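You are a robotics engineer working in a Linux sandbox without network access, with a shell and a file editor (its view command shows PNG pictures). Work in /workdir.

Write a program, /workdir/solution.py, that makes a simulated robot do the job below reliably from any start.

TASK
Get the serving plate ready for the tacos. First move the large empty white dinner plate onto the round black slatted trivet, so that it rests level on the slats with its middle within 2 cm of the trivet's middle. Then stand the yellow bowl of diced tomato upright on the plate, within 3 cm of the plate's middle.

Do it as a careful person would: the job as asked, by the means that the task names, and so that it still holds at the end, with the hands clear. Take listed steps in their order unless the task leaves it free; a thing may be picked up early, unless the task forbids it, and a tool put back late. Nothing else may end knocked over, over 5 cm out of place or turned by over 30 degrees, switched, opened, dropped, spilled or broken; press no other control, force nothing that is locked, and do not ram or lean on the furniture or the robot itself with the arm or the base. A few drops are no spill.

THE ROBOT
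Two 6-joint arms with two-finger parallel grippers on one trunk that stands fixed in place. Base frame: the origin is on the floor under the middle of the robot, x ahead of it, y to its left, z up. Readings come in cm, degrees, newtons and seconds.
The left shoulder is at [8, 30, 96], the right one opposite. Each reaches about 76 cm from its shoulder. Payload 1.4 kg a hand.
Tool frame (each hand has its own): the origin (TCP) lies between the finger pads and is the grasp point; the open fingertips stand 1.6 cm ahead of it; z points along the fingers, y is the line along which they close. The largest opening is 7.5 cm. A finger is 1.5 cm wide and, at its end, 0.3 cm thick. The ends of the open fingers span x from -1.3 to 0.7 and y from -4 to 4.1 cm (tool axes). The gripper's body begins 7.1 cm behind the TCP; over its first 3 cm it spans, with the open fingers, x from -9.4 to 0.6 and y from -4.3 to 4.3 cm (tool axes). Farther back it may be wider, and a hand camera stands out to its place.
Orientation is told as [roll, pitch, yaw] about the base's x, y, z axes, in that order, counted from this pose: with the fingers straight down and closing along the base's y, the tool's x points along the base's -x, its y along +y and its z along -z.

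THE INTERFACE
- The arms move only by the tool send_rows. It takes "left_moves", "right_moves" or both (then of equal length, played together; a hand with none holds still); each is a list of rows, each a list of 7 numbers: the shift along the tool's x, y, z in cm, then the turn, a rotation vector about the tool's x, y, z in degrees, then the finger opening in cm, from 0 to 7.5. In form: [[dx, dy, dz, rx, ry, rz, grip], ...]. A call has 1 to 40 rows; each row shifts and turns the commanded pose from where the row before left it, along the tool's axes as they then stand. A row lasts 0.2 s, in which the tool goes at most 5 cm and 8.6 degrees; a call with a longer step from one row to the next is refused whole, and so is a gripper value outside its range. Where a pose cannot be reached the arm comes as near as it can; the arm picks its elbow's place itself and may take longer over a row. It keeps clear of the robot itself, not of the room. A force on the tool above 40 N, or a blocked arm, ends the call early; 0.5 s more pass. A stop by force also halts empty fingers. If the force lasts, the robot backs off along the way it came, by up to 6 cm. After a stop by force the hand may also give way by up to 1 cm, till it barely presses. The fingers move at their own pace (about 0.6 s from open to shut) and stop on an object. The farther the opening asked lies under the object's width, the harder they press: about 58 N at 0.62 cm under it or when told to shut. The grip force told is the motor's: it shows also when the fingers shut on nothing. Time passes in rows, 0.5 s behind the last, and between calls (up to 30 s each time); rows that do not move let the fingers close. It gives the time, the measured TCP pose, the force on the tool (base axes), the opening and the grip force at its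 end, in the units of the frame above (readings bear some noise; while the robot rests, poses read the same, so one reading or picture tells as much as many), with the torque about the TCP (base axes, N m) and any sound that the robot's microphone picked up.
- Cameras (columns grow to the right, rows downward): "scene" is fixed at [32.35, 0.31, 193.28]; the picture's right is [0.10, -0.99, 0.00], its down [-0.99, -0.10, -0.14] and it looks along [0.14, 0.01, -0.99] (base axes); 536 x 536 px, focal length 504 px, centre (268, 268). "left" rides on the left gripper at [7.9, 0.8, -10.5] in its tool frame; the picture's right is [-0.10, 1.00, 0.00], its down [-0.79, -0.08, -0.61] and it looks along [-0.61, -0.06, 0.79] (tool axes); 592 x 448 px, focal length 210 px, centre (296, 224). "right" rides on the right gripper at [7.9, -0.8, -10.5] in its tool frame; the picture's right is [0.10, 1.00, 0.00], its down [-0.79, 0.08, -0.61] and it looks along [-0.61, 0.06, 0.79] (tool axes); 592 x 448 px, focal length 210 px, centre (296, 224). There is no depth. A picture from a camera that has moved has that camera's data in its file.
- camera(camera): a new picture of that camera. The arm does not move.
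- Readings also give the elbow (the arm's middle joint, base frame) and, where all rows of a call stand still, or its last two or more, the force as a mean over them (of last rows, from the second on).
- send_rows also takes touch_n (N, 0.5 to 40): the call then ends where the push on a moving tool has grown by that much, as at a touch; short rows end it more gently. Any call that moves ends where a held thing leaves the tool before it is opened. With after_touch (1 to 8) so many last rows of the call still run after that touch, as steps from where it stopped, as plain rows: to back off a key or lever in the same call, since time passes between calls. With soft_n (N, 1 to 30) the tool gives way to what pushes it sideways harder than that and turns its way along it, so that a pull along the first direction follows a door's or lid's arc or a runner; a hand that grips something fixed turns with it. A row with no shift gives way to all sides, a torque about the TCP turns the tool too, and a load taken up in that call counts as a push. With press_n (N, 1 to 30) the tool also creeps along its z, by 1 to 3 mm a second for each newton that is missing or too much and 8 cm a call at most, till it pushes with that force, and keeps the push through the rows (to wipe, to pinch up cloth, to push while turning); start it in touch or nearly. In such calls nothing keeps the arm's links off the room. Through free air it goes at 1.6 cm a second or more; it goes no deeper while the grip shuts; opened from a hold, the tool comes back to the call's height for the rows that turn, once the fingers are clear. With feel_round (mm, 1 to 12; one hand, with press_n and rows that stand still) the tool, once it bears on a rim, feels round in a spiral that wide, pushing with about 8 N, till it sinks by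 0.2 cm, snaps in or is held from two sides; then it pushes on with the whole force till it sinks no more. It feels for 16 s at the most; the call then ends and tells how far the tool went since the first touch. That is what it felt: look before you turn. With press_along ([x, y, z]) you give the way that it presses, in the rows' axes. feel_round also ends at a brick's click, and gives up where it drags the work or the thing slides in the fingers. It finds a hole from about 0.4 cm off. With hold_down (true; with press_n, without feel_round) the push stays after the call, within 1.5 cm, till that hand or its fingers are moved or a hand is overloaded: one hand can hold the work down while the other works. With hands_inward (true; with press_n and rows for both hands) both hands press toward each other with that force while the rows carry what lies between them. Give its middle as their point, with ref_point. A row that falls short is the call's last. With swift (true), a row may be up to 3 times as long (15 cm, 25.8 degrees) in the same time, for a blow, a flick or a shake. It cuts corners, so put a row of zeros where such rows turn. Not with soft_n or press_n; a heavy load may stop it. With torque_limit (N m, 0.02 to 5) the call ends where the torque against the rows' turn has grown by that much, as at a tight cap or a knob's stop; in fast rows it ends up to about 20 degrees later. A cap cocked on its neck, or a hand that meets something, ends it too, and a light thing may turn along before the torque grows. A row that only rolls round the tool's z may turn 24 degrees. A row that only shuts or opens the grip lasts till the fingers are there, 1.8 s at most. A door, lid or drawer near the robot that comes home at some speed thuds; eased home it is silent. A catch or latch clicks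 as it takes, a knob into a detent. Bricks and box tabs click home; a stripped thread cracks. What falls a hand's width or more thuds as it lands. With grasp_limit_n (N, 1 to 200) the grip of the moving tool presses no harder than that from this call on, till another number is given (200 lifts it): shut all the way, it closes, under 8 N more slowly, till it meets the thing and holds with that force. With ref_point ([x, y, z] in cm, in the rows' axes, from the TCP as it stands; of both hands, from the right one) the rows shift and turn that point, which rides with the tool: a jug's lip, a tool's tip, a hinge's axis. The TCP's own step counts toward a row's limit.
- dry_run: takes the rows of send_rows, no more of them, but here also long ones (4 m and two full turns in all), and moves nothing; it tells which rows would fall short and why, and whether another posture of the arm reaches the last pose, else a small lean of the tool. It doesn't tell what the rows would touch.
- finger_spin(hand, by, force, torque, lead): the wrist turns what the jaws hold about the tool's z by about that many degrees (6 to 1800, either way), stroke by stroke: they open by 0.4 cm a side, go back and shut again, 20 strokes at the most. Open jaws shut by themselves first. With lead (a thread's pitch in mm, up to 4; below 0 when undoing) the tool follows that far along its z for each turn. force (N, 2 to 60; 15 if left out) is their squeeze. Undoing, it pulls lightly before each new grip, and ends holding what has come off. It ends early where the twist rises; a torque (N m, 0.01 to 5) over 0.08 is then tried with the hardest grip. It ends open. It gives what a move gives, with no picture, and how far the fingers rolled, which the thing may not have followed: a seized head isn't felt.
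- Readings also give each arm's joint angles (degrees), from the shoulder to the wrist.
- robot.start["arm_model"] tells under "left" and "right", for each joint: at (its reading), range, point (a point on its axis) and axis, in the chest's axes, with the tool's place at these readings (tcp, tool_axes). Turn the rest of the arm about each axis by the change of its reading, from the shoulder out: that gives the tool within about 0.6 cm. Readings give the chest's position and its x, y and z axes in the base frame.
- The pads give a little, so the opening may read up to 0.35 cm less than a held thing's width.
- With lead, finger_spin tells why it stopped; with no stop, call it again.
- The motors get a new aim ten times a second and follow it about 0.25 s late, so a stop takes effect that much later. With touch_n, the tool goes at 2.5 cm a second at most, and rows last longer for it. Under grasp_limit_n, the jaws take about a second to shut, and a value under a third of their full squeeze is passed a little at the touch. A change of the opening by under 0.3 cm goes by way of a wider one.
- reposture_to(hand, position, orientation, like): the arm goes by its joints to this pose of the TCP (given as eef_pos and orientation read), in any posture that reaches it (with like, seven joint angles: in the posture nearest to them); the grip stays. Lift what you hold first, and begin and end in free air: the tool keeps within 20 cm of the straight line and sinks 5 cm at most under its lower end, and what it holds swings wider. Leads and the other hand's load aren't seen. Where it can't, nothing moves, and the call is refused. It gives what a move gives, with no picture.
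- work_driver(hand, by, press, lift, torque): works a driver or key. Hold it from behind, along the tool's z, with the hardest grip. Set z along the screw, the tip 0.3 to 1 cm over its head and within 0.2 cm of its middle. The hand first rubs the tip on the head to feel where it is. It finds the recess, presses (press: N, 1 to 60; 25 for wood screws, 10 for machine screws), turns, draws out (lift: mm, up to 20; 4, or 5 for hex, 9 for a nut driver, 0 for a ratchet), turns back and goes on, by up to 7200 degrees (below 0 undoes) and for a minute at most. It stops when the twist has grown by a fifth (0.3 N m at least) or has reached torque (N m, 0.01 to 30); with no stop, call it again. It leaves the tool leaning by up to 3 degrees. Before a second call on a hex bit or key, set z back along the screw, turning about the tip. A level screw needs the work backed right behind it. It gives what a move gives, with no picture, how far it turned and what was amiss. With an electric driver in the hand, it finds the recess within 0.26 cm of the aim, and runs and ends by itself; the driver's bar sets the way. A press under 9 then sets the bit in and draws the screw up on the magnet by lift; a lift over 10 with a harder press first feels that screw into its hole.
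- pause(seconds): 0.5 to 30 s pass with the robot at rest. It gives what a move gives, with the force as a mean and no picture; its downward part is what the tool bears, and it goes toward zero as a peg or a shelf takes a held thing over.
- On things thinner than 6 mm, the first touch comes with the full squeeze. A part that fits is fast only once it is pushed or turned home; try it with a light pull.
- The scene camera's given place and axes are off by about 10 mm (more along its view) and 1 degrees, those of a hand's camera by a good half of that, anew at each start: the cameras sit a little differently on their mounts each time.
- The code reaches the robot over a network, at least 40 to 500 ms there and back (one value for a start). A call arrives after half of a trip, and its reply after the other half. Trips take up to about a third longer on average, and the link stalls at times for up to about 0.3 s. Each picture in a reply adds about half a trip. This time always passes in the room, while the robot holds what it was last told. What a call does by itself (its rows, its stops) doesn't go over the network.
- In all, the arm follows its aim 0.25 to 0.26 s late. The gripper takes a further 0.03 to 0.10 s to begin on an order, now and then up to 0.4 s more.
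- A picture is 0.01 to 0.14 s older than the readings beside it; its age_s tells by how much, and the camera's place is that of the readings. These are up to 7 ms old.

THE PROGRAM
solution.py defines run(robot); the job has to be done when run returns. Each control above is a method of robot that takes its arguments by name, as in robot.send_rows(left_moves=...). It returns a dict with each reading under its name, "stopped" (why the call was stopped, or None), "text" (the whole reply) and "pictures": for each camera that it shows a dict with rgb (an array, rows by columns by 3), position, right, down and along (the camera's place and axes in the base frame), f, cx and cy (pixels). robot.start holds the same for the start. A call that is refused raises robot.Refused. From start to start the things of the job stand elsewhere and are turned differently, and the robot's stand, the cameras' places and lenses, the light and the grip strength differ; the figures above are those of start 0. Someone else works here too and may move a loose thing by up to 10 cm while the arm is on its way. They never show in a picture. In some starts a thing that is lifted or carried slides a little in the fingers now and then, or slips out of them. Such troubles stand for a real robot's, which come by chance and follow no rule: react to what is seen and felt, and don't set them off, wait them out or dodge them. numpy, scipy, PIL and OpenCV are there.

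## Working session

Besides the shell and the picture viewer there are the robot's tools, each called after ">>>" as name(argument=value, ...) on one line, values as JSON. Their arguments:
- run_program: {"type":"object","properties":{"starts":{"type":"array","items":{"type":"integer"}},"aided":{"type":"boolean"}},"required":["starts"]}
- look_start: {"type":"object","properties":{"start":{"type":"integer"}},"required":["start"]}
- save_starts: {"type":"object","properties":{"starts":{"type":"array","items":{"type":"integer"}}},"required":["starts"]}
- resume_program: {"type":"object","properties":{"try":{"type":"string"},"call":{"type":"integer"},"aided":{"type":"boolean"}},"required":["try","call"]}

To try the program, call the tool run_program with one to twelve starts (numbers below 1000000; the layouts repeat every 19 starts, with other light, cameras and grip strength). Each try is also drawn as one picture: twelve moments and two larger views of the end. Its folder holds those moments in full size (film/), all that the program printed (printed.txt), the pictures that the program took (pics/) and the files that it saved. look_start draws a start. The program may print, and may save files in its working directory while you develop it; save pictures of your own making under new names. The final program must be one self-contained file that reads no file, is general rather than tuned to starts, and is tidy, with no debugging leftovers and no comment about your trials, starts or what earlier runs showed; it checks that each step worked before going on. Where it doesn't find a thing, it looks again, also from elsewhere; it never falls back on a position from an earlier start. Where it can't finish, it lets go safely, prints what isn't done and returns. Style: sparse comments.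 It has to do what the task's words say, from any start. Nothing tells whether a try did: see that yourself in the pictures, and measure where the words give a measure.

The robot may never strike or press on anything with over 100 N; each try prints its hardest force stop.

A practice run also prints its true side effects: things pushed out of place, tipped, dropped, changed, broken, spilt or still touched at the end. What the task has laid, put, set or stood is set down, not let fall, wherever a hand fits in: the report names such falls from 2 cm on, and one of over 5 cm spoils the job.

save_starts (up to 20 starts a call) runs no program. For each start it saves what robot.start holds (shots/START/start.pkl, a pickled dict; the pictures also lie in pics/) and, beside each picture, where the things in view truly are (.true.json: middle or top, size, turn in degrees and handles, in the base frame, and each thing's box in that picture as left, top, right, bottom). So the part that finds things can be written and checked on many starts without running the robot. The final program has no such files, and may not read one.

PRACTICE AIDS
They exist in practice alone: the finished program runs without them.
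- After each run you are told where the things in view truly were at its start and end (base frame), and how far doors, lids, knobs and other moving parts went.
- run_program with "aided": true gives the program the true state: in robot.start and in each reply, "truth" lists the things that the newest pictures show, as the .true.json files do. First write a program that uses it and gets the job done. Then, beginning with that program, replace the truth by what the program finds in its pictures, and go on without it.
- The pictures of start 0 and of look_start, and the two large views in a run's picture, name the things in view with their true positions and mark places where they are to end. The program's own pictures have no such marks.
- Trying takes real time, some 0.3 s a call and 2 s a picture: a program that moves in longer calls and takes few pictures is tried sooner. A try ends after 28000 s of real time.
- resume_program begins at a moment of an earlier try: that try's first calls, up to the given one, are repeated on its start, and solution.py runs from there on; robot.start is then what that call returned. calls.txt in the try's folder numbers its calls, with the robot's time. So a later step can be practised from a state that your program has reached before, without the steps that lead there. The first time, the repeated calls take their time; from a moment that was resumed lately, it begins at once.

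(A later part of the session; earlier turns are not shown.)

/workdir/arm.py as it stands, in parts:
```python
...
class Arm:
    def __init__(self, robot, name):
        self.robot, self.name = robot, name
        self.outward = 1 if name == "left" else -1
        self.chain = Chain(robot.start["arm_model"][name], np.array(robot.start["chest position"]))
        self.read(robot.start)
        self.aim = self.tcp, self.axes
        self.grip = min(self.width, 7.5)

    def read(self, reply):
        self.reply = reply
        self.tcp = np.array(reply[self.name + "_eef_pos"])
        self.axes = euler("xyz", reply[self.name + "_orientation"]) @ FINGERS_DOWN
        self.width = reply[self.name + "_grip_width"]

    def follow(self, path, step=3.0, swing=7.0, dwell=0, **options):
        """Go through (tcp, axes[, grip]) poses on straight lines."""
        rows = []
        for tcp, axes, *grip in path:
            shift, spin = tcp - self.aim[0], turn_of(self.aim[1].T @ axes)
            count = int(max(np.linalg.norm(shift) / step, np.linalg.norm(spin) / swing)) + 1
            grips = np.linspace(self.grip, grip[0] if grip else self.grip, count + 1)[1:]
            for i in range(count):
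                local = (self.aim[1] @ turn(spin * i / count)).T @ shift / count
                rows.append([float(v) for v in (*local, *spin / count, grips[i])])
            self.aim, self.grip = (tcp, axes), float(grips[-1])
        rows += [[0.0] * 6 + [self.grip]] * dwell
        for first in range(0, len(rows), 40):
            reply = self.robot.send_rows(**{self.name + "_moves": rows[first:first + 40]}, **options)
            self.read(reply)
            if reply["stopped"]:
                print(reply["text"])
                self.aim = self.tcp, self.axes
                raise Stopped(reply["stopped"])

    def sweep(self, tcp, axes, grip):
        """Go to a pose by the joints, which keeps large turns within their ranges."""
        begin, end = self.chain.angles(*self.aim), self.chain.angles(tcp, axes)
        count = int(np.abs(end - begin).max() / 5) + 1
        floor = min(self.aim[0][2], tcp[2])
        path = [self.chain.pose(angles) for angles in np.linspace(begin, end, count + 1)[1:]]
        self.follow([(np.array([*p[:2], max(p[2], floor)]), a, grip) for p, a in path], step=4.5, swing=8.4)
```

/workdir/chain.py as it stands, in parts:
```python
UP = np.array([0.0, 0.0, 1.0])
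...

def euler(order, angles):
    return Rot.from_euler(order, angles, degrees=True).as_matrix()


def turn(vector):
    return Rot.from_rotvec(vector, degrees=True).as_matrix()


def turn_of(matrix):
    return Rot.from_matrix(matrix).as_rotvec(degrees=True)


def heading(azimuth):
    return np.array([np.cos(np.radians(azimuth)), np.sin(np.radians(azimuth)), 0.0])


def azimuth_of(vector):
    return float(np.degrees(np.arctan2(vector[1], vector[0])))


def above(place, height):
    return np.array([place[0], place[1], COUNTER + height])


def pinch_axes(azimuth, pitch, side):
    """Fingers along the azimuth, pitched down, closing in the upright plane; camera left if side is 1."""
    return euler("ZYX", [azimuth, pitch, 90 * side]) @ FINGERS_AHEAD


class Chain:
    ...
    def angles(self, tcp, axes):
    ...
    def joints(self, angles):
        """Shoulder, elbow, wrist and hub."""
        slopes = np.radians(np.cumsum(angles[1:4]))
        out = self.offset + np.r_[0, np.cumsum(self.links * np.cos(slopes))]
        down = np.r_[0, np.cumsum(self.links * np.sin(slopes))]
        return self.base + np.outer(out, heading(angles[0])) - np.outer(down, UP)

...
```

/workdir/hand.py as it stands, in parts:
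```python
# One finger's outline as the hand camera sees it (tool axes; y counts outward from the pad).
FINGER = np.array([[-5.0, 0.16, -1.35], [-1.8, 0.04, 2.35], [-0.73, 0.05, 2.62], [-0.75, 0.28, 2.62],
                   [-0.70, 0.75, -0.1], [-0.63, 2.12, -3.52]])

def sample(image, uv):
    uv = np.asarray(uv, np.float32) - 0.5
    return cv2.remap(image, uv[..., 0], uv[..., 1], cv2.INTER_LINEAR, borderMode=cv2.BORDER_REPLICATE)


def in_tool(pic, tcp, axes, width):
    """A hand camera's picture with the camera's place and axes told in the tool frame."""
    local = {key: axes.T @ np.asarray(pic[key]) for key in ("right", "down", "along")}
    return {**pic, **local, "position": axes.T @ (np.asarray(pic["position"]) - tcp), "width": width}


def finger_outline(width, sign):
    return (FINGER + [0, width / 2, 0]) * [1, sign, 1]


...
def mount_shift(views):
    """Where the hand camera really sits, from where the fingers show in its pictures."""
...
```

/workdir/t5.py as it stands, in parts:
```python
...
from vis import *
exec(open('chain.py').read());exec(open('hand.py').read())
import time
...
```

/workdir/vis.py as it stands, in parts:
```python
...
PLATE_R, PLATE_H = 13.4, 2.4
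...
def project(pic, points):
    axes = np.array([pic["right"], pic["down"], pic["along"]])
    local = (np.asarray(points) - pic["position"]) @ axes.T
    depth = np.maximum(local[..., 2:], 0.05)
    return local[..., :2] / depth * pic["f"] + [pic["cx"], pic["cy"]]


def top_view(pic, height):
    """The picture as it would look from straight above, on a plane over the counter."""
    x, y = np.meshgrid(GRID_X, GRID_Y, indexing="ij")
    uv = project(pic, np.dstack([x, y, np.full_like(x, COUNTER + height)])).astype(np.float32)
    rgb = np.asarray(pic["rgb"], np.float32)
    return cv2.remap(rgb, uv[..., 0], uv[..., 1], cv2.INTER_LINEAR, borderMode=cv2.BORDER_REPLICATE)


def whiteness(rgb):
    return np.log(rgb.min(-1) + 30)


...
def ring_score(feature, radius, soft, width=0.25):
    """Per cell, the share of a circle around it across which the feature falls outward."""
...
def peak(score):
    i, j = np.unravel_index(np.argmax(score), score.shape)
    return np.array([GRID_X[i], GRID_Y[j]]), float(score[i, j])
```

```bash
cd /workdir; python3 - <<'E'
s=open('hand.py').read()
a=s.index('FINGER = ');b=s.index('def sample')
s=s[:a]+'''FINGER = np.array([[-3.82, 0.16, -2.2], [-0.62, 0.04, 1.5], [0.45, 0.05, 1.77], [0.43, 0.28, 1.77],
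                   [0.48, 0.75, -0.95], [0.55, 2.12, -4.37]])


'''+s[b:]
s+='''

def gripper_mask(view):
    """The pixels that the gripper itself may cover."""
    def box(xs, ys, zs):
        return [[x, y, z] for x in xs for y in ys for z in zs]

    half = view["width"] / 2
    parts = [box((-9.4, 0.7), (-4.4, 4.4), (-6.6, -10)), box((-7.5, -1.2), (-3.1, 3.1), (-10, -13.5))]
    for sign in (-1, 1):
        root = box((-7.5, 0.6), (sign * half, sign * (half + 2.2)), (-6.6,))
        parts.append([*finger_outline(view["width"], sign), *root])
    mask = np.zeros(view["rgb"].shape[:2], np.uint8)
    for part in parts:
        corners = np.clip(project(view, part), -3000, 3000).astype(np.int32)
        cv2.fillConvexPoly(mask, cv2.convexHull(corners), 1)
    return cv2.dilate(mask, np.ones((9, 9), np.uint8))


Rim = namedtuple("Rim", "centre normal share")


def fit_rim(pic, feature, contrast, radius, centre, doubt, normal=UP, pivot=None, wall=None):
    """Fit a circle of known radius to the edge where the feature falls outward.

    doubt: how far it may lie off sideways, in height (cm) and in tilt about the pivot (degrees).
    wall: the slope of a wall under the rim; where that wall shows, the rim is no outline.
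    share in the result: how much of the circle was seen on such an edge.
    """
    image = feature(np.asarray(pic["rgb"], np.float32))
    free = 1 - pic.get("hidden", np.zeros(image.shape)).astype(np.float32)
    free[:3], free[-3:], free[:, :3], free[:, -3:] = 0, 0, 0, 0
    pivot = centre if pivot is None else pivot
    scale = np.array(doubt)[[0, 0, 1, 2, 2]]
    spokes = np.array([heading(a) for a in range(0, 360, 4)]) @ align(UP, normal).T
    ring = centre - pivot + radius * spokes

    def tilts(guesses):
        return turn(guesses[:, [3, 4, 4]] * [scale[3], scale[4], 0])

    def outline(guesses):
        points = ring @ tilts(guesses).transpose(0, 2, 1) + pivot + (guesses[:, :3] * scale[:3])[:, None]
        uv = project(pic, points)
        outward = (np.roll(uv, -1, 1) - np.roll(uv, 1, 1))[..., ::-1] * [1, -1]
        outward *= np.sign(np.sum(outward * (uv - np.roll(uv, len(ring) // 2, 1)), -1, keepdims=True))
        outward /= np.linalg.norm(outward, axis=-1, keepdims=True) + 1e-9
        shown = sample(free, uv) > 0.99
        if wall is not None:
            shown &= np.sum((pic["position"] - points) * (spokes - wall * normal), -1) < 0
        return uv, outward, shown

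    rng = np.random.default_rng(0)
    pixels = pic["f"] / np.linalg.norm(centre - pic["position"])
    guesses, jitter = rng.normal(size=(3000, 5)), np.eye(5)
    for reach in np.geomspace(np.clip(0.5 * doubt[0] * pixels, 4, 0.3 * radius * pixels), 2, 7):
        smooth = cv2.GaussianBlur(image, (0, 0), reach / 2)
        uv, outward, shown = outline(guesses)
        fall = (sample(smooth, uv - reach * outward) - sample(smooth, uv + reach * outward)) / contrast
        score = np.mean(shown * fall / (1 + np.abs(fall)), 1) - 0.003 * np.sum(guesses ** 2, 1)
        elite = guesses[np.argsort(-score)[:25]]
        jitter = 0.4 * np.cov(elite.T) + 0.1 * jitter
        guesses = np.vstack([elite, np.repeat(elite, 40, 0) + rng.multivariate_normal(np.zeros(5), jitter, 1000)])

    best, smooth = elite[0], cv2.GaussianBlur(image, (0, 0), 0.7)
    for reach in (6, 4, 3):
        uv, outward, shown = (part[0] for part in outline(best[None]))
        steps = np.arange(-reach, reach + 0.01, 0.25)
        line = uv[:, None] + steps[:, None] * outward[:, None]
        fall = sample(smooth, line - outward[:, None]) - sample(smooth, line + outward[:, None])
        edge = line[np.arange(len(uv)), fall.argmax(1)]
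        found = shown & (fall.max(1) > 0.25 * contrast)

        def misses(guess):
            return np.sum((outline(guess[None])[0][0] - edge) * outward, 1)[found]

        best = optimize.least_squares(lambda g: np.r_[np.tanh(misses(g) / 1.5), g], best, diff_step=1e-4).x
    tilt = tilts(best[None])[0]
    share = np.sum(np.abs(misses(best)) < 0.9 + 0.06 * pixels) / len(ring)
    return Rim(pivot + tilt @ (centre - pivot) + best[:3] * scale[:3], tilt @ normal, share)
'''
open('hand.py','w').write(s)
s=open('chain.py').read()
s=s.replace('''def heading(''','''def align(a, b):
    """The smallest turn that takes direction a to direction b."""
    return Rot.from_quat([*np.cross(a, b), 1 + a @ b]).as_matrix()


def heading(''')
open('chain.py','w').write(s)
s=open('vis.py').read()
s='from collections import namedtuple\n\n'+s.replace("return np.log(rgb.min(-1) + 30)","return rgb.min(-1) / 160")
open('vis.py','w').write(s)
s=open('arm.py').read()
s=s.replace("        self.grip = min(self.width, 7.5)\n","""        self.grip = min(self.width, 7.5)
        self.views = [in_tool(robot.start["pictures"][name], self.tcp, self.axes, self.width)]
        self.mount = np.zeros(3)
        self.skew = np.eye(3)
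""")
s+='''
    def look(self):
        """A hand camera picture, with the mount's error taken out and the gripper masked."""
        pic = self.robot.camera(camera=self.name)["pictures"][self.name]
        view = in_tool(pic, self.tcp, self.axes, self.width)
        if len(self.views) < 4 and self.width > 2:
            self.views.append(view)
            shift, score = mount_shift(self.views)
            self.mount = shift if score > 0.25 else self.mount
        hidden = gripper_mask({**view, "position": view["position"] + self.mount})
        return {**pic, "position": pic["position"] + self.axes @ self.mount, "hidden": hidden}
'''
open('arm.py','w').write(s)
E
cat > dbg.py <<'E'
import pickle
np.set_printoptions(precision=2,suppress=True,linewidth=200)
LOG=[];TR={}
_print=print
_OUT=[]
def print(*a):
    _OUT.append(' '.join(str(x) for x in a));open('dbg.txt','w').write('\n'.join(_OUT)+'\n')
class Spy:
    def __init__(s,r):
        s._r=r;s.start=r.start;s.Refused=r.Refused;s._note(r.start);s.last=r.start
    def _note(s,r):
        for x in r.get('truth',[]): TR[x['name']]=x
    def __getattr__(s,n):
        def f(**k):
            r=getattr(s._r,n)(**k);s._note(r)
            if 'clock' in r: s.last=r
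            if n=='camera':
                LOG.append(dict(cam=k['camera'],truth=dict(TR),read={a:b for a,b in s.last.items() if a not in('pictures',)}))
                pickle.dump(LOG,open('log.pkl','wb'))
            return r
        return f
def tr(n):
    x=TR.get(n);return (x['centre'],x['tilt'],x['yaw']) if x else ''
def st(a,tag=''):
    print(tag,a.reply['clock'],a.tcp,'dq',a.chain.angles(a.tcp,a.axes)-a.chain.angles(*a.aim),'p %.1f'%np.degrees(np.arcsin(-a.axes[2,2])),'Fz',a.reply[a.name+'_ft_force'][2],'w',a.width,a.reply[a.name+'_finger_force'])
def where(n): return np.array(TR[n]['centre'][:2])
E
cat > e5.py <<'E'
def run(robot):
    robot=Spy(robot);P='dinner plate'
    L,R=Arm(robot,'left'),Arm(robot,'right')
    R.follow([(above(R.tcp,13),R.axes)])
    R.sweep(np.array([30,-25,104.]),pinch_axes(-20,35,-1),3.5)
    pic=robot.camera(camera='scene')['pictures']['scene']
    c=above(peak(ring_score(whiteness(top_view(pic,PLATE_H)),PLATE_R,.04))[0],PLATE_H)
    az=azimuth_of(c-R.chain.base)-22;u=heading(az)
    def see(c,d,tag):
        rim=fit_rim(R.look(),whiteness,.4,PLATE_R,R.tcp+R.skew.T@(c-R.tcp),d,R.skew.T@UP,R.tcp)
        R.skew=align(rim.normal,UP);c=R.tcp+R.skew@(rim.centre-R.tcp)
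        print(tag,'share %.2f'%rim.share,'skew',turn_of(R.skew),'err',c-above(where(P),PLATE_H),'mount',R.mount,tr(P))
        return c
    def pose(r,h,p,*g): return (c-r*u+(h-PLATE_H)*UP,R.skew.T@pinch_axes(az,p,-1),*g)
    R.follow([pose(17,11,32)]);c=see(c,(5,1,4),'v1')
    az=azimuth_of(c-R.chain.base)-22;u=heading(az)
    R.follow([pose(16,7.5,26)]);c=see(c,(4,.7,3),'v2')
    R.follow([pose(15.5,3.4,24)]);c=see(c,(2,.5,1),'v3')
    R.follow([pose(10.4,2.9,22)],step=1);st(R,'in');c=see(c,(1,.5,1),'v4')
    R.follow([pose(10.6,2.5,19,1),pose(10.6,2.5,19,0)],dwell=3,step=.2);st(R,'shut');R.look();print(tr(P))
    sag=np.array([0,1.5,1.5,13,0,0.])
    def ld(p,f=1): return R.chain.pose(R.chain.angles(*p)-f*sag)
    up=pose(10.6,5.5,9.5)
    R.follow([ld(pose(10.6,2.7,11),.8),ld(up)],step=.8,swing=2.5);st(R,'up');R.look();print(tr(P))
    for i in range(2):
        sag+=R.chain.angles(R.tcp,R.axes)-R.chain.angles(*up)
        R.follow([ld(up)],step=.8,swing=2.5);st(R,'fix');R.look();print(tr(P))
    for i in range(2):
        R.read(robot.pause(seconds=8));st(R,'wait');R.look();print(tr(P))
    for i in range(2):
        sag[3]+=2;R.follow([ld(up)],step=.8,swing=2.5);st(R,'more')
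    R.look();print(tr(P))
    R.follow([ld(pose(10.6,2.7,11),.7),pose(10.6,2.5,19)],step=.8,swing=2.5);st(R,'down')
    R.follow([pose(10.4,2.9,22,3.5),pose(16,3.5,24)],step=.8);R.look();print(tr(P))
E
cat vis.py chain.py hand.py arm.py dbg.py e5.py > solution.py; python3 -c "import solution"
```

```text
(no output)
```

>>> run_program(starts=[1,4,6,9], aided=true)

```text
start 1: the program ran to its end; ended at 49 s after 29 calls; force stops 0; side effects: none; picture: runs/009_start1/film.png
truly, at the start (base frame, cm): dinner plate middle [52.3, -28.8, 91.2], turned 14.0 degrees; trivet middle [49.9, 7.9, 90.8], turned 71.0 degrees; tomato bowl middle [51.3, 30.1, 92.6], turned 29.0 degrees; packet drawer middle [59.6, -28.9, 74.2], slid to 0.0 (shut 0.0, open 34.0); linen drawer middle [59.6, 13.4, 74.2], slid to 0.0 (shut 0.0, open 34.0); utensil drawer middle [59.6, 55.6, 74.2], slid to 0.0 (shut 0.0, open 34.0)
truly, at the end (base frame, cm): dinner plate middle [53.0, -29.0, 91.2], turned 11.0 degrees; trivet middle [49.9, 7.9, 90.8], turned 71.0 degrees; tomato bowl middle [51.3, 30.1, 92.6], turned 29.0 degrees; packet drawer middle [59.6, -28.9, 74.2], slid to 0.0 (shut 0.0, open 34.0); linen drawer middle [59.6, 13.4, 74.2], slid to 0.0 (shut 0.0, open 34.0); utensil drawer middle [59.6, 55.6, 74.2], slid to 0.0 (shut 0.0, open 34.0); cooking spoon middle [80.5, -21.5, 91.5], turned 68.0 degrees; black air fryer plug middle [69.0, -48.8, 106.2], turned -180.0 degrees
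truly, parts that move: packet drawer slides from 0 (shut) to 340 (open) mm: 0 at the start, 0 to 0 on the way, 0 at the end; linen drawer slides from 0 (shut) to 340 (open) mm: 0 at the start, 0 to 0 on the way, 0 at the end; utensil drawer slides from 0 (shut) to 340 (open) mm: 0 at the start, 0 to 0 on the way, 0 at the end

start 4: the program ran to its end; ended at 45 s after 29 calls; force stops 0; side effects: none; picture: runs/009_start4/film.png
truly, at the start (base frame, cm): dinner plate middle [47.0, -34.1, 91.2], turned -84.0 degrees; trivet middle [43.2, -1.5, 90.8], turned 132.0 degrees; tomato bowl middle [50.8, 26.3, 92.6], turned -102.0 degrees; utensil drawer middle [54.6, 45.6, 74.2], slid to 0.0 (shut 0.0, open 34.0); black air fryer plug middle [64.0, -58.8, 106.2], turned -180.0 degrees; packet drawer middle [54.6, -38.9, 74.2], slid to 0.0 (shut 0.0, open 34.0)
truly, at the end (base frame, cm): dinner plate middle [47.2, -34.0, 91.2], turned -84.0 degrees; trivet middle [43.2, -1.5, 90.8], turned 132.0 degrees; tomato bowl middle [50.8, 26.3, 92.6], turned -102.0 degrees; packet drawer middle [54.6, -38.9, 74.2], slid to 0.0 (shut 0.0, open 34.0); utensil drawer middle [54.6, 45.6, 74.2], slid to 0.0 (shut 0.0, open 34.0); linen drawer middle [54.6, 3.4, 74.2], slid to 0.0 (shut 0.0, open 34.0); cooking spoon middle [75.5, -31.5, 91.5], turned 68.0 degrees
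truly, parts that move: utensil drawer slides from 0 (shut) to 340 (open) mm: 0 at the start, 0 to 0 on the way, 0 at the end; packet drawer slides from 0 (shut) to 340 (open) mm: 0 at the start, 0 to 0 on the way, 0 at the end; linen drawer slides from 0 (shut) to 340 (open) mm: 0 at the start, 0 to 0 on the way, 0 at the end

start 6: the program ran to its end; ended at 47 s after 29 calls; force stops 0; side effects: none; picture: runs/009_start6/film.png
truly, at the start (base frame, cm): dinner plate middle [47.0, -41.4, 91.2], turned -173.0 degrees; trivet middle [50.5, -11.3, 90.8], turned 60.0 degrees; tomato bowl middle [55.0, 29.2, 92.6], turned 37.0 degrees; utensil drawer middle [54.6, 40.6, 74.2], slid to 0.0 (shut 0.0, open 34.0); packet drawer middle [54.6, -43.9, 74.2], slid to 0.0 (shut 0.0, open 34.0); small bowl middle [67.0, 44.5, 92.0], turned -90.0 degrees; linen drawer middle [54.6, -1.6, 74.2], slid to 0.0 (shut 0.0, open 34.0)
truly, at the end (base frame, cm): dinner plate middle [47.3, -41.2, 91.2], turned -173.0 degrees; trivet middle [50.5, -11.3, 90.8], turned 60.0 degrees; tomato bowl middle [55.0, 29.2, 92.6], turned 37.0 degrees; utensil drawer middle [54.6, 40.6, 74.2], slid to 0.0 (shut 0.0, open 34.0); packet drawer middle [54.6, -43.9, 74.2], slid to 0.0 (shut 0.0, open 34.0); small bowl middle [67.0, 44.5, 92.0], turned -90.0 degrees; cooking spoon middle [75.5, -36.5, 91.5], turned 68.0 degrees; linen drawer middle [54.6, -1.6, 74.2], slid to 0.0 (shut 0.0, open 34.0)
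truly, parts that move: utensil drawer slides from 0 (shut) to 340 (open) mm: 0 at the start, 0 to 0 on the way, 0 at the end; packet drawer slides from 0 (shut) to 340 (open) mm: 0 at the start, 0 to 0 on the way, 0 at the end; linen drawer slides from 0 (shut) to 340 (open) mm: 0 at the start, 0 to 0 on the way, 0 at the end

start 9: the program ran to its end; ended at 46 s after 29 calls; force stops 0; side effects: none; picture: runs/009_start9/film.png
truly, at the start (base frame, cm): dinner plate middle [46.3, -17.1, 91.2], turned -175.0 degrees; trivet middle [44.8, 8.5, 90.8], turned -13.0 degrees; tomato bowl middle [55.6, 27.7, 92.6], turned -78.0 degrees; packet drawer middle [54.6, -28.9, 74.2], slid to 0.0 (shut 0.0, open 34.0); linen drawer middle [54.6, 13.4, 74.2], slid to 0.0 (shut 0.0, open 34.0); utensil drawer middle [54.6, 55.6, 74.2], slid to 0.0 (shut 0.0, open 34.0)
truly, at the end (base frame, cm): dinner plate middle [46.3, -16.8, 91.2], turned -175.0 degrees; trivet middle [44.8, 8.5, 90.8], turned -13.0 degrees; tomato bowl middle [55.6, 27.7, 92.6], turned -78.0 degrees; linen drawer middle [54.6, 13.4, 74.2], slid to 0.0 (shut 0.0, open 34.0); packet drawer middle [54.6, -28.9, 74.2], slid to 0.0 (shut 0.0, open 34.0); utensil drawer middle [54.6, 55.6, 74.2], slid to 0.0 (shut 0.0, open 34.0); cooking spoon middle [75.5, -21.5, 91.5], turned 68.0 degrees
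truly, parts that move: packet drawer slides from 0 (shut) to 340 (open) mm: 0 at the start, 0 to 0 on the way, 0 at the end; linen drawer slides from 0 (shut) to 340 (open) mm: 0 at the start, 0 to 0 on the way, 0 at the end; utensil drawer slides from 0 (shut) to 340 (open) mm: 0 at the start, 0 to 0 on the way, 0 at the end
```

```bash
cd /workdir; for d in $(ls -d runs/* | tail -4); do echo == $d; cat $d/dbg.txt; done
```

```text
== runs/009_start1
v1 share 0.77 skew [-3.44  3.12  0.  ] err [-0.9   0.54  0.78] mount [-0.12  0.43  0.38] ([52.3, -28.8, 91.2], 0, 14.0)
v2 share 0.69 skew [-3.63  3.18  0.  ] err [-1.05  0.43  0.95] mount [-0.12  0.43  0.38] ([52.3, -28.8, 91.2], 0, 14.0)
v3 share 0.64 skew [-3.66  3.19  0.  ] err [-1.1   0.39  0.97] mount [-0.08  0.43  0.31] ([52.3, -28.8, 91.2], 0, 14.0)
in 13.4 [ 41.08 -25.06  93.87] dq [ 0.17 -0.72  0.18  1.44 -0.49  0.47] p 20.5 Fz 1.6 w 3.48 0.0
v4 share 0.58 skew [-3.1   3.56  0.  ] err [-1.1   0.25  1.19] mount [-0.08  0.43  0.31] ([52.3, -28.8, 91.2], 0, 14.0)
shut 16.2 [ 41.29 -25.02  94.18] dq [-0.01 -0.39 -0.04 -0.75 -0.53 -0.56] p 15.8 Fz -1.1 w 0.38 53.4
([52.7, -28.9, 91.7], 3, 13.0)
up 19.8 [ 41.84 -24.51  98.03] dq [-0.19  2.19  1.21  5.85  0.94  1.35] p 3.2 Fz -7.8 w 0.29 53.0
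([54.0, -28.8, 96.2], 7, 10.0)
fix 21.5 [ 41.43 -24.61  96.5 ] dq [-0.12  2.32  1.04  6.24  2.04  1.88] p 7.6 Fz -8.6 w 0.29 53.0
([53.4, -28.9, 93.8], 2, 11.0)
fix 22.6 [ 41.32 -24.72  96.52] dq [0.   2.27 0.87 7.12 2.65 2.22] p 7.7 Fz -7.6 w 0.29 53.5
([53.3, -29.1, 93.9], 2, 11.0)
wait 31.5 [ 41.3  -24.73  96.52] dq [-0.02  2.19  0.99  7.05  2.77  2.17] p 7.7 Fz -7.4 w 0.29 53.2
([53.3, -29.1, 93.9], 2, 11.0)
wait 40.4 [ 41.28 -24.74  96.52] dq [0.02 2.21 0.97 7.09 2.62 2.13] p 7.7 Fz -8.5 w 0.29 52.5
([53.2, -29.1, 93.9], 2, 11.0)
more 41.6 [ 41.33 -24.69  96.94] dq [0.04 1.91 1.04 7.95 2.69 1.72] p 6.9 Fz -3.2 w 0.29 53.5
more 42.5 [ 41.36 -24.71  97.3 ] dq [-0.    1.97  1.21  8.06  2.62  1.49] p 5.9 Fz -7.3 w 0.29 52.8
([53.4, -29.0, 94.9], 1, 11.0)
down 46.0 [ 41.46 -24.61  94.42] dq [ 0.55  0.31 -0.19 -2.72 -0.95 -1.11] p 14.7 Fz -1.0 w 0.29 53.1
([53.0, -29.0, 91.2], 0, 11.0)
== runs/009_start4
v1 share 0.79 skew [-0.36 -1.98  0.  ] err [ 0.32 -0.86 -0.65] mount [ 0.83 -0.36 -0.75] ([47.0, -34.1, 91.2], 0, -84.0)
v2 share 0.74 skew [-0.49 -1.94  0.  ] err [ 0.38 -0.68 -0.64] mount [ 0.85 -0.36 -0.78] ([47.0, -34.1, 91.2], 0, -84.0)
v3 share 0.71 skew [-0.54 -1.79  0.  ] err [ 0.5  -0.58 -0.74] mount [ 0.85 -0.36 -0.78] ([47.0, -34.1, 91.2], 0, -84.0)
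in 11.8 [ 38.14 -29.73  92.24] dq [ 0.21 -0.56  0.04  1.11 -0.44  0.59] p 23.9 Fz 1.7 w 3.51 0.2
v4 share 0.63 skew [-0.89 -1.87  0.  ] err [ 0.59 -0.44 -0.8 ] mount [ 0.85 -0.36 -0.78] ([47.0, -34.1, 91.2], 0, -84.0)
shut 14.6 [ 38.37 -29.37  91.65] dq [-0.04  0.06  0.11 -0.57  0.28  0.43] p 21.0 Fz 0.8 w 0.47 56.2
([47.2, -34.1, 91.5], 2, -84.0)
up 18.1 [ 39.28 -28.57  95.33] dq [-0.13  2.37  1.85  5.43  2.82  1.44] p 9.0 Fz -8.0 w 0.49 55.6
([48.0, -33.4, 95.8], 5, -83.0)
fix 19.6 [ 38.57 -29.29  95.02] dq [-0.27  2.24  1.82  3.89  3.41  1.38] p 10.9 Fz -7.7 w 0.49 56.4
([47.1, -34.4, 95.1], 1, -85.0)
fix 20.5 [ 38.39 -29.34  94.77] dq [-0.24  1.91  1.57  4.74  3.69  1.18] p 11.8 Fz -9.9 w 0.49 56.0
([47.0, -34.5, 94.7], 3, -85.0)
wait 29.2 [ 38.42 -29.31  94.8 ] dq [-0.25  1.83  1.54  4.78  3.8   1.2 ] p 11.8 Fz -8.5 w 0.49 56.1
([47.0, -34.5, 94.7], 3, -85.0)
wait 37.9 [ 38.42 -29.27  94.85] dq [-0.16  1.7   1.45  5.05  3.73  1.26] p 11.8 Fz -7.2 w 0.49 55.9
([47.0, -34.4, 94.8], 3, -85.0)
more 38.7 [ 38.53 -29.17  95.08] dq [-0.1   1.8   1.48  5.55  3.69  1.38] p 11.1 Fz -7.3 w 0.49 56.2
more 39.5 [ 38.68 -29.13  95.36] dq [-0.2   1.81  1.4   6.21  3.7   1.57] p 10.4 Fz -7.3 w 0.49 56.2
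([47.2, -34.2, 95.6], 0, -85.0)
down 42.4 [ 38.4 -29.2  91.7] dq [ 0.3   0.28  0.12 -1.12  0.01  0.23] p 20.7 Fz -4.0 w 0.44 55.9
([47.2, -34.0, 91.2], 0, -84.0)
== runs/009_start6
v1 share 0.72 skew [ 1.83 -1.17  0.  ] err [0.35 0.72 0.14] mount [-0.38 -0.02  0.82] ([47.0, -41.4, 91.2], 0, -173.0)
v2 share 0.66 skew [ 2.04 -1.26  0.  ] err [0.14 0.59 0.22] mount [-0.35 -0.02  0.74] ([47.0, -41.4, 91.2], 0, -173.0)
v3 share 0.61 skew [ 1.97 -1.39  0.  ] err [0.04 0.48 0.31] mount [-0.37 -0.04  0.83] ([47.0, -41.4, 91.2], 0, -173.0)
in 13.6 [ 38.34 -34.76  93.15] dq [ 0.18 -0.67  0.42  0.96 -0.08  0.13] p 22.3 Fz -1.7 w 3.5 0.1
v4 share 0.54 skew [ 2.27 -1.    0.  ] err [0.07 0.23 0.51] mount [-0.37 -0.04  0.83] ([47.0, -41.4, 91.2], 0, -173.0)
shut 16.0 [ 38.58 -34.8   93.14] dq [ 0.08 -0.44 -0.39  1.   -0.07  1.02] p 18.5 Fz -0.3 w 0.41 54.0
([47.3, -41.6, 91.5], 2, -172.0)
up 19.3 [ 39.3  -34.41  96.69] dq [-0.21  2.32  2.05  5.75  2.45  1.7 ] p 6.2 Fz -13.0 w 0.42 54.0
([48.5, -40.9, 95.6], 5, -171.0)
fix 20.8 [ 38.72 -34.73  96.16] dq [-0.17  1.97  1.8   6.07  2.88  2.02] p 8.9 Fz -6.6 w 0.42 54.3
([47.6, -41.6, 94.6], 2, -173.0)
fix 21.7 [ 38.68 -34.81  96.2 ] dq [-0.17  1.78  1.5   6.23  2.96  1.84] p 8.8 Fz -6.2 w 0.42 54.4
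([47.5, -41.7, 94.7], 3, -173.0)
wait 30.4 [ 38.69 -34.75  96.23] dq [-0.06  1.72  1.46  6.33  2.94  1.76] p 8.8 Fz -5.9 w 0.42 54.0
([47.6, -41.6, 94.8], 3, -173.0)
wait 39.1 [ 38.71 -34.74  96.25] dq [-0.06  1.67  1.4   6.44  2.95  1.85] p 8.8 Fz -5.7 w 0.42 54.1
([47.6, -41.6, 94.8], 3, -173.0)
more 40.0 [ 38.75 -34.76  96.46] dq [-0.1   1.63  1.36  7.65  2.82  1.93] p 8.3 Fz -5.0 w 0.42 53.6
more 40.7 [ 38.93 -34.65  97.02] dq [-0.04  1.58  1.38  7.21  2.92  1.52] p 7.0 Fz -6.4 w 0.42 54.7
([47.9, -41.5, 95.8], 1, -173.0)
down 44.0 [ 38.58 -34.55  93.16] dq [ 0.6  -0.05  0.47 -1.66 -0.16  0.13] p 17.7 Fz -1.8 w 0.39 53.9
([47.3, -41.2, 91.2], 0, -173.0)
== runs/009_start9
v1 share 0.81 skew [-1.46  2.96  0.  ] err [-0.76  0.79  1.14] mount [-0.34  0.42  0.01] ([46.3, -17.1, 91.2], 0, -175.0)
v2 share 0.66 skew [-2.05  2.53  0.  ] err [-1.1   0.59  1.21] mount [-0.34  0.41 -0.04] ([46.3, -17.1, 91.2], 0, -175.0)
v3 share 0.63 skew [-2.21  2.36  0.  ] err [-1.13  0.31  1.13] mount [-0.34  0.41 -0.04] ([46.3, -17.1, 91.2], 0, -175.0)
in 12.4 [ 34.64 -16.52  93.89] dq [ 0.   -0.12  0.32  0.36 -0.33  0.15] p 19.9 Fz 1.5 w 3.51 0.0
v4 share 0.58 skew [-1.86  2.78  0.  ] err [-0.95  0.22  1.25] mount [-0.34  0.41 -0.04] ([46.3, -17.1, 91.2], 0, -175.0)
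shut 15.1 [ 34.82 -16.35  93.61] dq [-0.27 -0.04 -0.05  0.37  0.56  0.51] p 16.7 Fz -0.3 w 0.44 55.1
([46.6, -17.1, 91.4], 1, -175.0)
up 18.4 [ 35.14 -15.46  97.63] dq [-0.01  1.94  1.15  7.6   1.66  2.03] p 4.3 Fz -11.4 w 0.47 55.5
([47.2, -15.6, 96.0], 6, -174.0)
fix 19.9 [ 34.89 -16.1   96.93] dq [-0.05  2.08  0.98  6.81  2.22  1.56] p 6.5 Fz -12.3 w 0.47 55.0
([46.9, -16.3, 94.9], 1, -174.0)
fix 20.8 [ 34.82 -16.16  96.85] dq [-0.03  1.88  0.83  6.97  2.67  1.53] p 6.8 Fz -9.5 w 0.47 55.2
([46.8, -16.4, 94.8], 1, -175.0)
wait 29.6 [ 34.81 -16.19  96.83] dq [-0.05  1.89  0.92  6.87  2.69  1.53] p 6.8 Fz -7.9 w 0.47 55.2
([46.8, -16.5, 94.8], 1, -175.0)
wait 38.3 [ 34.79 -16.22  96.83] dq [-0.05  1.81  1.    6.86  2.69  1.53] p 6.8 Fz -7.5 w 0.47 55.6
([46.8, -16.5, 94.8], 1, -175.0)
more 39.2 [ 34.78 -16.16  97.28] dq [0.11 1.81 1.07 6.79 2.34 1.24] p 5.7 Fz -8.6 w 0.47 54.7
more 40.0 [ 34.78 -16.18  97.48] dq [0.15 1.91 1.05 7.64 1.98 1.56] p 5.1 Fz -9.9 w 0.47 55.0
([46.9, -16.7, 95.8], 2, -175.0)
down 43.2 [ 34.52 -16.16  93.72] dq [ 0.67 -0.13  0.24 -0.14 -0.28  0.57] p 16.2 Fz -0.4 w 0.39 55.0
([46.3, -16.8, 91.2], 0, -175.0)
```

```bash
cd /workdir; python3 - <<'E'
s=open('dbg.py').read()
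s=s.replace("def st(a,tag=''):\n","""def st(a,tag=''):
    q=a.chain.angles(a.tcp,a.axes);t4=(np.array(a.reply[a.name+'_wrist_torque'])+np.cross(a.tcp-a.chain.joints(q)[2],a.reply[a.name+'_ft_force'])/100)@heading(q[0]+90)
""").replace("'w',a.width,","'t4 %.2f sw %.0f'%(t4,q[4]),'w',a.width,")
open('dbg.py','w').write(s)
s=open('e5.py').read()
a=s.index("    for i in range(2):\n        R.read");b=s.index("    R.follow([ld(pose(10.6,2.7,11),.7)")
s=s[:a]+'''    az0=az
    for d in (15,30,0):
        az=az0+d;u=heading(az);up=pose(10.6,6.5,8)
        R.follow([ld(up)],step=.8,swing=2.5,dwell=4);st(R,'turn');R.look();print(tr(P))
        sag+=R.chain.angles(R.tcp,R.axes)-R.chain.angles(*up)
        R.follow([ld(up)],step=.8,swing=2.5);R.read(robot.pause(seconds=15));st(R,'wait')
'''+s[b:]
s=s.replace("[0,1.5,1.5,13,0,0.]","[0,2,1.4,7,2.5,1.7]")
open('e5.py','w').write(s)
E
cat vis.py chain.py hand.py arm.py dbg.py e5.py > solution.py; python3 -c "import solution"
```

```text
(no output)
```

>>> run_program(starts=[0,15], aided=true)

```text
start 0: the program ran to its end; ended at 93 s after 34 calls; force stops 0; side effects: none; picture: runs/010_start0/film.png
truly, at the start (base frame, cm): dinner plate middle [52.1, -25.7, 91.2], turned 10.0 degrees; trivet middle [49.3, 6.3, 90.8], turned -169.0 degrees; tomato bowl middle [64.2, 26.3, 92.6], turned 43.0 degrees; packet drawer middle [59.6, -33.9, 74.2], slid to 0.0 (shut 0.0, open 34.0); utensil drawer middle [59.6, 50.6, 74.2], slid to 0.0 (shut 0.0, open 34.0); linen drawer middle [59.6, 8.4, 74.2], slid to 0.0 (shut 0.0, open 34.0)
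truly, at the end (base frame, cm): dinner plate middle [52.5, -25.4, 91.2], turned 11.0 degrees; trivet middle [49.3, 6.3, 90.8], turned -169.0 degrees; tomato bowl middle [64.2, 26.3, 92.6], turned 43.0 degrees; packet drawer middle [59.6, -33.9, 74.2], slid to 0.0 (shut 0.0, open 34.0); utensil drawer middle [59.6, 50.6, 74.2], slid to 0.0 (shut 0.0, open 34.0); linen drawer middle [59.6, 8.4, 74.2], slid to 0.0 (shut 0.0, open 34.0); cooking spoon middle [80.5, -26.5, 91.5], turned 68.0 degrees
truly, parts that move: packet drawer slides from 0 (shut) to 340 (open) mm: 0 at the start, 0 to 0 on the way, 0 at the end; utensil drawer slides from 0 (shut) to 340 (open) mm: 0 at the start, 0 to 0 on the way, 0 at the end; linen drawer slides from 0 (shut) to 340 (open) mm: 0 at the start, 0 to 0 on the way, 0 at the end

start 15: the program crashed; ended at 46 s after 26 calls; force stops 0; side effects: dinner plate is still touched; picture: runs/010_start15/film.png
truly, at the start (base frame, cm): dinner plate middle [53.6, -16.2, 91.2], turned 5.0 degrees; trivet middle [59.9, 22.1, 90.8], turned 37.0 degrees; tomato bowl middle [56.2, 40.9, 92.6], turned 82.0 degrees; packet drawer middle [59.6, -28.9, 74.2], slid to 0.0 (shut 0.0, open 34.0); linen drawer middle [59.6, 13.4, 74.2], slid to 0.0 (shut 0.0, open 34.0); utensil drawer middle [59.6, 55.6, 74.2], slid to 0.0 (shut 0.0, open 34.0)
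truly, at the end (base frame, cm): dinner plate middle [52.7, -16.0, 91.7], turned 36.0 degrees; trivet middle [59.9, 22.1, 90.8], turned 37.0 degrees; tomato bowl middle [56.2, 40.9, 92.6], turned 82.0 degrees; packet drawer middle [59.6, -28.9, 74.2], slid to 0.0 (shut 0.0, open 34.0); linen drawer middle [59.6, 13.4, 74.2], slid to 0.0 (shut 0.0, open 34.0); cooking spoon middle [80.5, -21.5, 91.5], turned 68.0 degrees; utensil drawer middle [59.6, 55.6, 74.2], slid to 0.0 (shut 0.0, open 34.0)
truly, parts that move: packet drawer slides from 0 (shut) to 340 (open) mm: 0 at the start, 0 to 0 on the way, 0 at the end; linen drawer slides from 0 (shut) to 340 (open) mm: 0 at the start, 0 to 0 on the way, 0 at the end; utensil drawer slides from 0 (shut) to 340 (open) mm: 0 at the start, 0 to 0 on the way, 0 at the end
Traceback (most recent call last):
  File "solution.py", line 408, in run
    R.follow([ld(up)],step=.8,swing=2.5);R.read(robot.pause(seconds=15));st(R,'wait')
    ~~~~~~~~^^^^^^^^^^^^^^^^^^^^^^^^^^^^
  File "solution.py", line 329, in follow
    raise Stopped(reply["stopped"])
<run_path>.Stopped: stopped in row 1 (right hand): the arm was blocked; the commanded pose is now the measured one
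```

```bash
cd /workdir; for d in $(ls -d runs/* | tail -2); do echo == $d; cat $d/dbg.txt; done
```

```text
== runs/010_start0
v1 share 0.87 skew [ 0.67 -2.09  0.  ] err [ 0.39 -0.1  -0.47] mount [ 1.21  0.3  -0.96] ([52.1, -25.7, 91.2], 0, 10.0)
v2 share 0.84 skew [ 0.64 -2.01  0.  ] err [ 0.52  0.21 -0.55] mount [ 1.16  0.31 -0.9 ] ([52.1, -25.7, 91.2], 0, 10.0)
v3 share 0.72 skew [ 0.64 -1.93  0.  ] err [ 0.57  0.18 -0.65] mount [ 1.16  0.31 -0.9 ] ([52.1, -25.7, 91.2], 0, 10.0)
in 14.7 [ 42.38 -22.64  92.21] dq [ 0.18 -0.6   0.49  0.67 -0.23  0.43] p 23.9 Fz 1.7 t4 -0.11 sw -46 w 3.49 0.1
v4 share 0.67 skew [ 0.36 -1.95  0.  ] err [ 0.68  0.03 -0.67] mount [ 1.16  0.31 -0.9 ] ([52.1, -25.7, 91.2], 0, 10.0)
shut 17.9 [ 42.84 -22.5   92.55] dq [ 0.15 -0.37 -0.37 -0.93 -0.85 -0.36] p 19.4 Fz 1.3 t4 -0.27 sw -49 w 0.32 57.9
([52.5, -25.8, 91.8], 4, 10.0)
up 21.3 [ 42.62 -22.72  94.59] dq [-0.27  2.07  1.74  6.92  3.06  1.86] p 11.6 Fz -8.8 t4 1.44 sw -51 w 0.32 57.9
([52.2, -26.1, 94.2], 2, 10.0)
fix 22.7 [ 42.54 -22.59  94.72] dq [-0.19  2.04  2.05  6.81  3.2   1.78] p 11.4 Fz -10.8 t4 1.69 sw -52 w 0.32 58.2
([52.2, -26.1, 94.4], 1, 10.0)
fix 24.0 [ 42.69 -22.64  95.03] dq [-0.24  1.79  1.73  7.24  2.91  1.93] p 11.1 Fz -9.6 t4 1.49 sw -52 w 0.32 58.7
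([52.3, -26.1, 94.7], 1, 10.0)
turn 27.4 [ 42.1  -25.64  95.19] dq [0.12 2.36 1.33 9.56 1.26 1.78] p 11.8 Fz -7.0 t4 1.72 sw -29 w 0.32 57.8
([52.2, -26.5, 94.8], 3, 24.0)
wait 44.8 [ 42.   -25.5   95.43] dq [ 0.23  2.39  1.47 10.54  0.64  1.65] p 10.9 Fz -6.7 t4 1.84 sw -28 w 0.32 57.7
turn 47.7 [ 42.01 -28.33  94.61] dq [ 0.67  2.54  1.87 11.44 -0.55  1.92] p 12.6 Fz -6.7 t4 2.06 sw 4 w 0.32 57.9
([52.0, -26.3, 94.0], 3, 39.0)
wait 65.1 [ 42.2  -28.26  95.48] dq [ 0.37  1.86  2.26 12.66 -0.4   1.9 ] p 10.9 Fz -4.7 t4 1.94 sw 6 w 0.32 58.6
turn 69.2 [ 43.18 -22.41  97.66] dq [0.01 0.89 2.03 7.04 1.35 1.4 ] p 6.5 Fz -3.9 t4 1.03 sw -50 w 0.32 57.3
([52.8, -25.7, 98.2], 5, 11.0)
wait 86.8 [ 42.94 -22.38  95.65] dq [-0.19  1.4   1.62  7.01  2.27  1.7 ] p 10.0 Fz -6.0 t4 1.27 sw -51 w 0.32 57.8
down 90.1 [ 42.9  -22.29  92.5 ] dq [ 0.41  0.25 -0.1  -2.63 -0.86 -1.15] p 18.9 Fz -2.9 t4 -0.25 sw -49 w 0.31 57.9
([52.5, -25.4, 91.2], 0, 11.0)
== runs/010_start15
v1 share 0.76 skew [2.56 2.28 0.  ] err [-0.36  1.08  1.15] mount [ 0.16  0.27 -0.05] ([53.6, -16.2, 91.2], 0, 5.0)
v2 share 0.71 skew [2.55 2.15 0.  ] err [-0.4   0.92  1.05] mount [0.08 0.23 0.15] ([53.6, -16.2, 91.2], 0, 5.0)
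v3 share 0.68 skew [2.41 2.17 0.  ] err [-0.51  0.53  1.04] mount [ 0.15  0.27 -0.  ] ([53.6, -16.2, 91.2], 0, 5.0)
in 13.8 [ 42.46 -14.99  93.93] dq [ 0.22 -0.54  0.03  1.48 -0.46  0.54] p 20.1 Fz 1.6 t4 0.30 sw -46 w 3.53 0.1
v4 share 0.57 skew [2.54 2.01 0.  ] err [-0.5   0.4   1.11] mount [ 0.15  0.27 -0.  ] ([53.6, -16.2, 91.2], 0, 5.0)
shut 16.6 [ 42.59 -14.96  93.94] dq [-0.05 -0.4  -0.04 -0.3  -0.04  0.13] p 16.3 Fz -0.1 t4 -0.12 sw -47 w 0.36 59.2
([54.0, -16.2, 91.6], 3, 5.0)
up 19.7 [ 42.61 -15.14  96.  ] dq [-0.3   2.98  1.44  7.05  2.61  1.58] p 8.0 Fz -10.3 t4 1.80 sw -50 w 0.36 59.3
([54.2, -16.3, 93.9], 2, 6.0)
fix 20.8 [ 42.44 -15.04  96.76] dq [-0.24  2.38  1.49  7.81  2.4   1.64] p 7.4 Fz -10.6 t4 1.83 sw -50 w 0.36 58.8
([54.1, -16.2, 94.8], 1, 6.0)
fix 21.8 [ 42.44 -15.03  96.74] dq [-0.16  1.84  1.54  8.51  2.18  1.72] p 7.4 Fz -6.3 t4 1.37 sw -50 w 0.36 59.3
([54.1, -16.2, 94.8], 1, 6.0)
turn 24.9 [ 42.3  -17.84  96.41] dq [ 0.6   2.74  1.59 10.58  0.61  1.64] p 9.3 Fz -8.0 t4 2.15 sw -26 w 0.36 59.0
([53.5, -16.0, 93.7], 4, 20.0)
wait 41.9 [ 42.66 -17.97  97.4 ] dq [ 0.37  2.74  1.71 11.03  0.44  1.46] p 7.0 Fz -6.8 t4 2.08 sw -25 w 0.36 58.9
turn 44.8 [ 43.44 -20.81  97.23] dq [ 0.65  2.14  1.72 12.15 -0.84  1.96] p 8.4 Fz -8.3 t4 2.49 sw 6 w 0.36 58.9
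([53.6, -16.4, 94.7], 2, 35.0)
clock: 46.3
left_eef_pos: [30.67, 29.84, 88.48]
left_orientation: [-0.4, -0.3, -0.4]
left_ft_force: [0.6, -1.0, 0.2]
left_wrist_torque: [0.02, -0.01, -0.01]
left_grip_width: 7.49
left_finger_force: 0.1
left_joint angles: [0.1, 7.9, 0.0, 118.3, 53.5, 89.6, -0.2]
left_elbow: [11.59, 30.01, 122.18]
right_eef_pos: [42.75, -20.61, 94.33]
right_orientation: [-75.5, 1.7, 116.0]
right_ft_force: [-0.3, 1.1, -0.3]
right_wrist_torque: [-0.16, 0.21, 0.0]
right_grip_width: 0.34
right_finger_force: 59.1
right_joint angles: [17.4, 0.1, 0.0, 165.0, -60.5, 82.2, -93.8]
right_elbow: [7.99, -29.38, 122.41]
right joints allow a turn about the tool's z of: [210.0, -20.0]
chest position: [-0.0, -0.0, 96.01]
chest axes: [[1.0, 0.0, 0.0], [0.0, 1.0, 0.0], [0.0, 0.0, 1.0]]
stops so far: 1
stopped in row 1 (right hand): the arm was blocked; the commanded pose is now the measured one
```

```bash
cd /workdir; python3 - <<'E'
s=open('chain.py').read()
s+='''
    def sag(self, angles, weight, centre):
        """How far each joint gives under a weight (N) whose centre is told in tool axes."""
        def height(a):
            tcp, axes = self.pose(a)
            return (tcp + axes @ centre)[2] / 100

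        lever = np.degrees([height(angles - d) - height(angles + d) for d in np.eye(6) / 2])
        return np.degrees(weight * lever / STIFFNESS)
'''
s=s.replace("\n\n\ndef euler","\nSTIFFNESS = np.array([80, 80, 80, 10, 10, 10])\n\n\ndef euler")
open('chain.py','w').write(s)
s=open('e5.py').read()
a=s.index("    sag=np.array")
s=s[:a]+'''    trim=np.zeros(6);cog=R.axes.T@(c-R.tcp)
    def ld(p,f=1):
        q=R.chain.angles(*p);return R.chain.pose(q-f*(R.chain.sag(q,6.2,cog)+trim))
    up=pose(10.6,5.5,8.3)
    R.follow([ld(pose(10.6,2.7,11),.8),ld(up)],step=.8,swing=2.5);st(R,'up');R.look();print(tr(P),up[0]-R.tcp)
    r=robot.dry_run(right_moves=[[0,0,0,0,0,0,0]]);print({k:v for k,v in r.items() if k!='truth'},R.aim[0])
    r=robot.dry_run(right_moves=[[0,0,100,0,0,0,0]]);print(r['text'])
    L.follow([(above(L.tcp,13),L.axes)]);L.sweep(np.array([25,50,104.]),pinch_axes(45,50,1),3.5)
    t=above(where('trivet')-[0,2],c[2]-90);c0=c.copy()
    for f,rel in [(.25,22),(.5,21),(.75,20),(1,18),(1,14),(1,10),(1,6),(1,0)]:
        c=c0+f*(t-c0);az=azimuth_of(c-R.chain.base)-rel;u=heading(az);up=pose(10.6,6,8.3)
        R.follow([ld(up)],step=1.5,swing=2.5);st(R,'go');R.look();print(tr(P),up[0]-R.tcp,R.aim[0]-R.tcp,R.chain.angles(*up))
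        R.follow([ld(up)]);R.follow([ld((up[0]+.4*UP,up[1]))])
'''
open('e6.py','w').write(s)
s=open('arm.py').read().replace('                print(reply["text"])\n','');open('arm.py','w').write(s)
E
cat vis.py chain.py hand.py arm.py dbg.py e6.py > solution.py; python3 -c "import solution"
```

```text
(no output)
```

>>> run_program(starts=[15], aided=true)

```text
start 15: the program crashed; ended at 42 s after 35 calls; force stops 0; side effects: dinner plate is still touched; picture: runs/011_start15/film.png
truly, at the start (base frame, cm): dinner plate middle [53.6, -16.2, 91.2], turned 5.0 degrees; trivet middle [59.9, 22.1, 90.8], turned 37.0 degrees; tomato bowl middle [56.2, 40.9, 92.6], turned 82.0 degrees; packet drawer middle [59.6, -28.9, 74.2], slid to 0.0 (shut 0.0, open 34.0); linen drawer middle [59.6, 13.4, 74.2], slid to 0.0 (shut 0.0, open 34.0); utensil drawer middle [59.6, 55.6, 74.2], slid to 0.0 (shut 0.0, open 34.0)
truly, at the end (base frame, cm): dinner plate middle [62.2, 18.7, 93.0], turned 29.0 degrees; trivet middle [59.9, 22.1, 90.8], turned 37.0 degrees; tomato bowl middle [56.2, 40.9, 92.6], turned 82.0 degrees; linen drawer middle [59.6, 13.4, 74.2], slid to 0.0 (shut 0.0, open 34.0); lid release button middle [83.5, 18.0, 102.8], slid to -0.0 (shut 0.0, open 0.4); potato wedge bag middle [85.8, 37.1, 92.0]; rice cooker middle [93.0, 11.4, 98.2], turned -124.0 degrees; inner pot middle [92.5, 11.8, 99.8], turned -124.0 degrees
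truly, parts that move: packet drawer slides from 0 (shut) to 340 (open) mm: 0 at the start, 0 to 0 on the way, 0 at the end; linen drawer slides from 0 (shut) to 340 (open) mm: 0 at the start, 0 to 0 on the way, 0 at the end; utensil drawer slides from 0 (shut) to 340 (open) mm: 0 at the start, 0 to 0 on the way, 0 at the end; cook button slides from 0 (shut) to 2 (open) mm: -0 at the start, -0 to -0 on the way, -0 at the end; lid release button slides from 0 (shut) to 4 (open) mm: -0 at the start, -0 to -0 on the way, -0 at the end; warm button slides from 0 (shut) to 2 (open) mm: -0 at the start, -0 to -0 on the way, -0 at the end
Traceback (most recent call last):
  File "solution.py", line 417, in run
    R.follow([ld(up)]);R.follow([ld((up[0]+.4*UP,up[1]))])
                       ~~~~~~~~^^^^^^^^^^^^^^^^^^^^^^^^^^^
  File "solution.py", line 338, in follow
    raise Stopped(reply["stopped"])
<run_path>.Stopped: stopped in row 1 (right hand): the arm was blocked; the commanded pose is now the measured one
```

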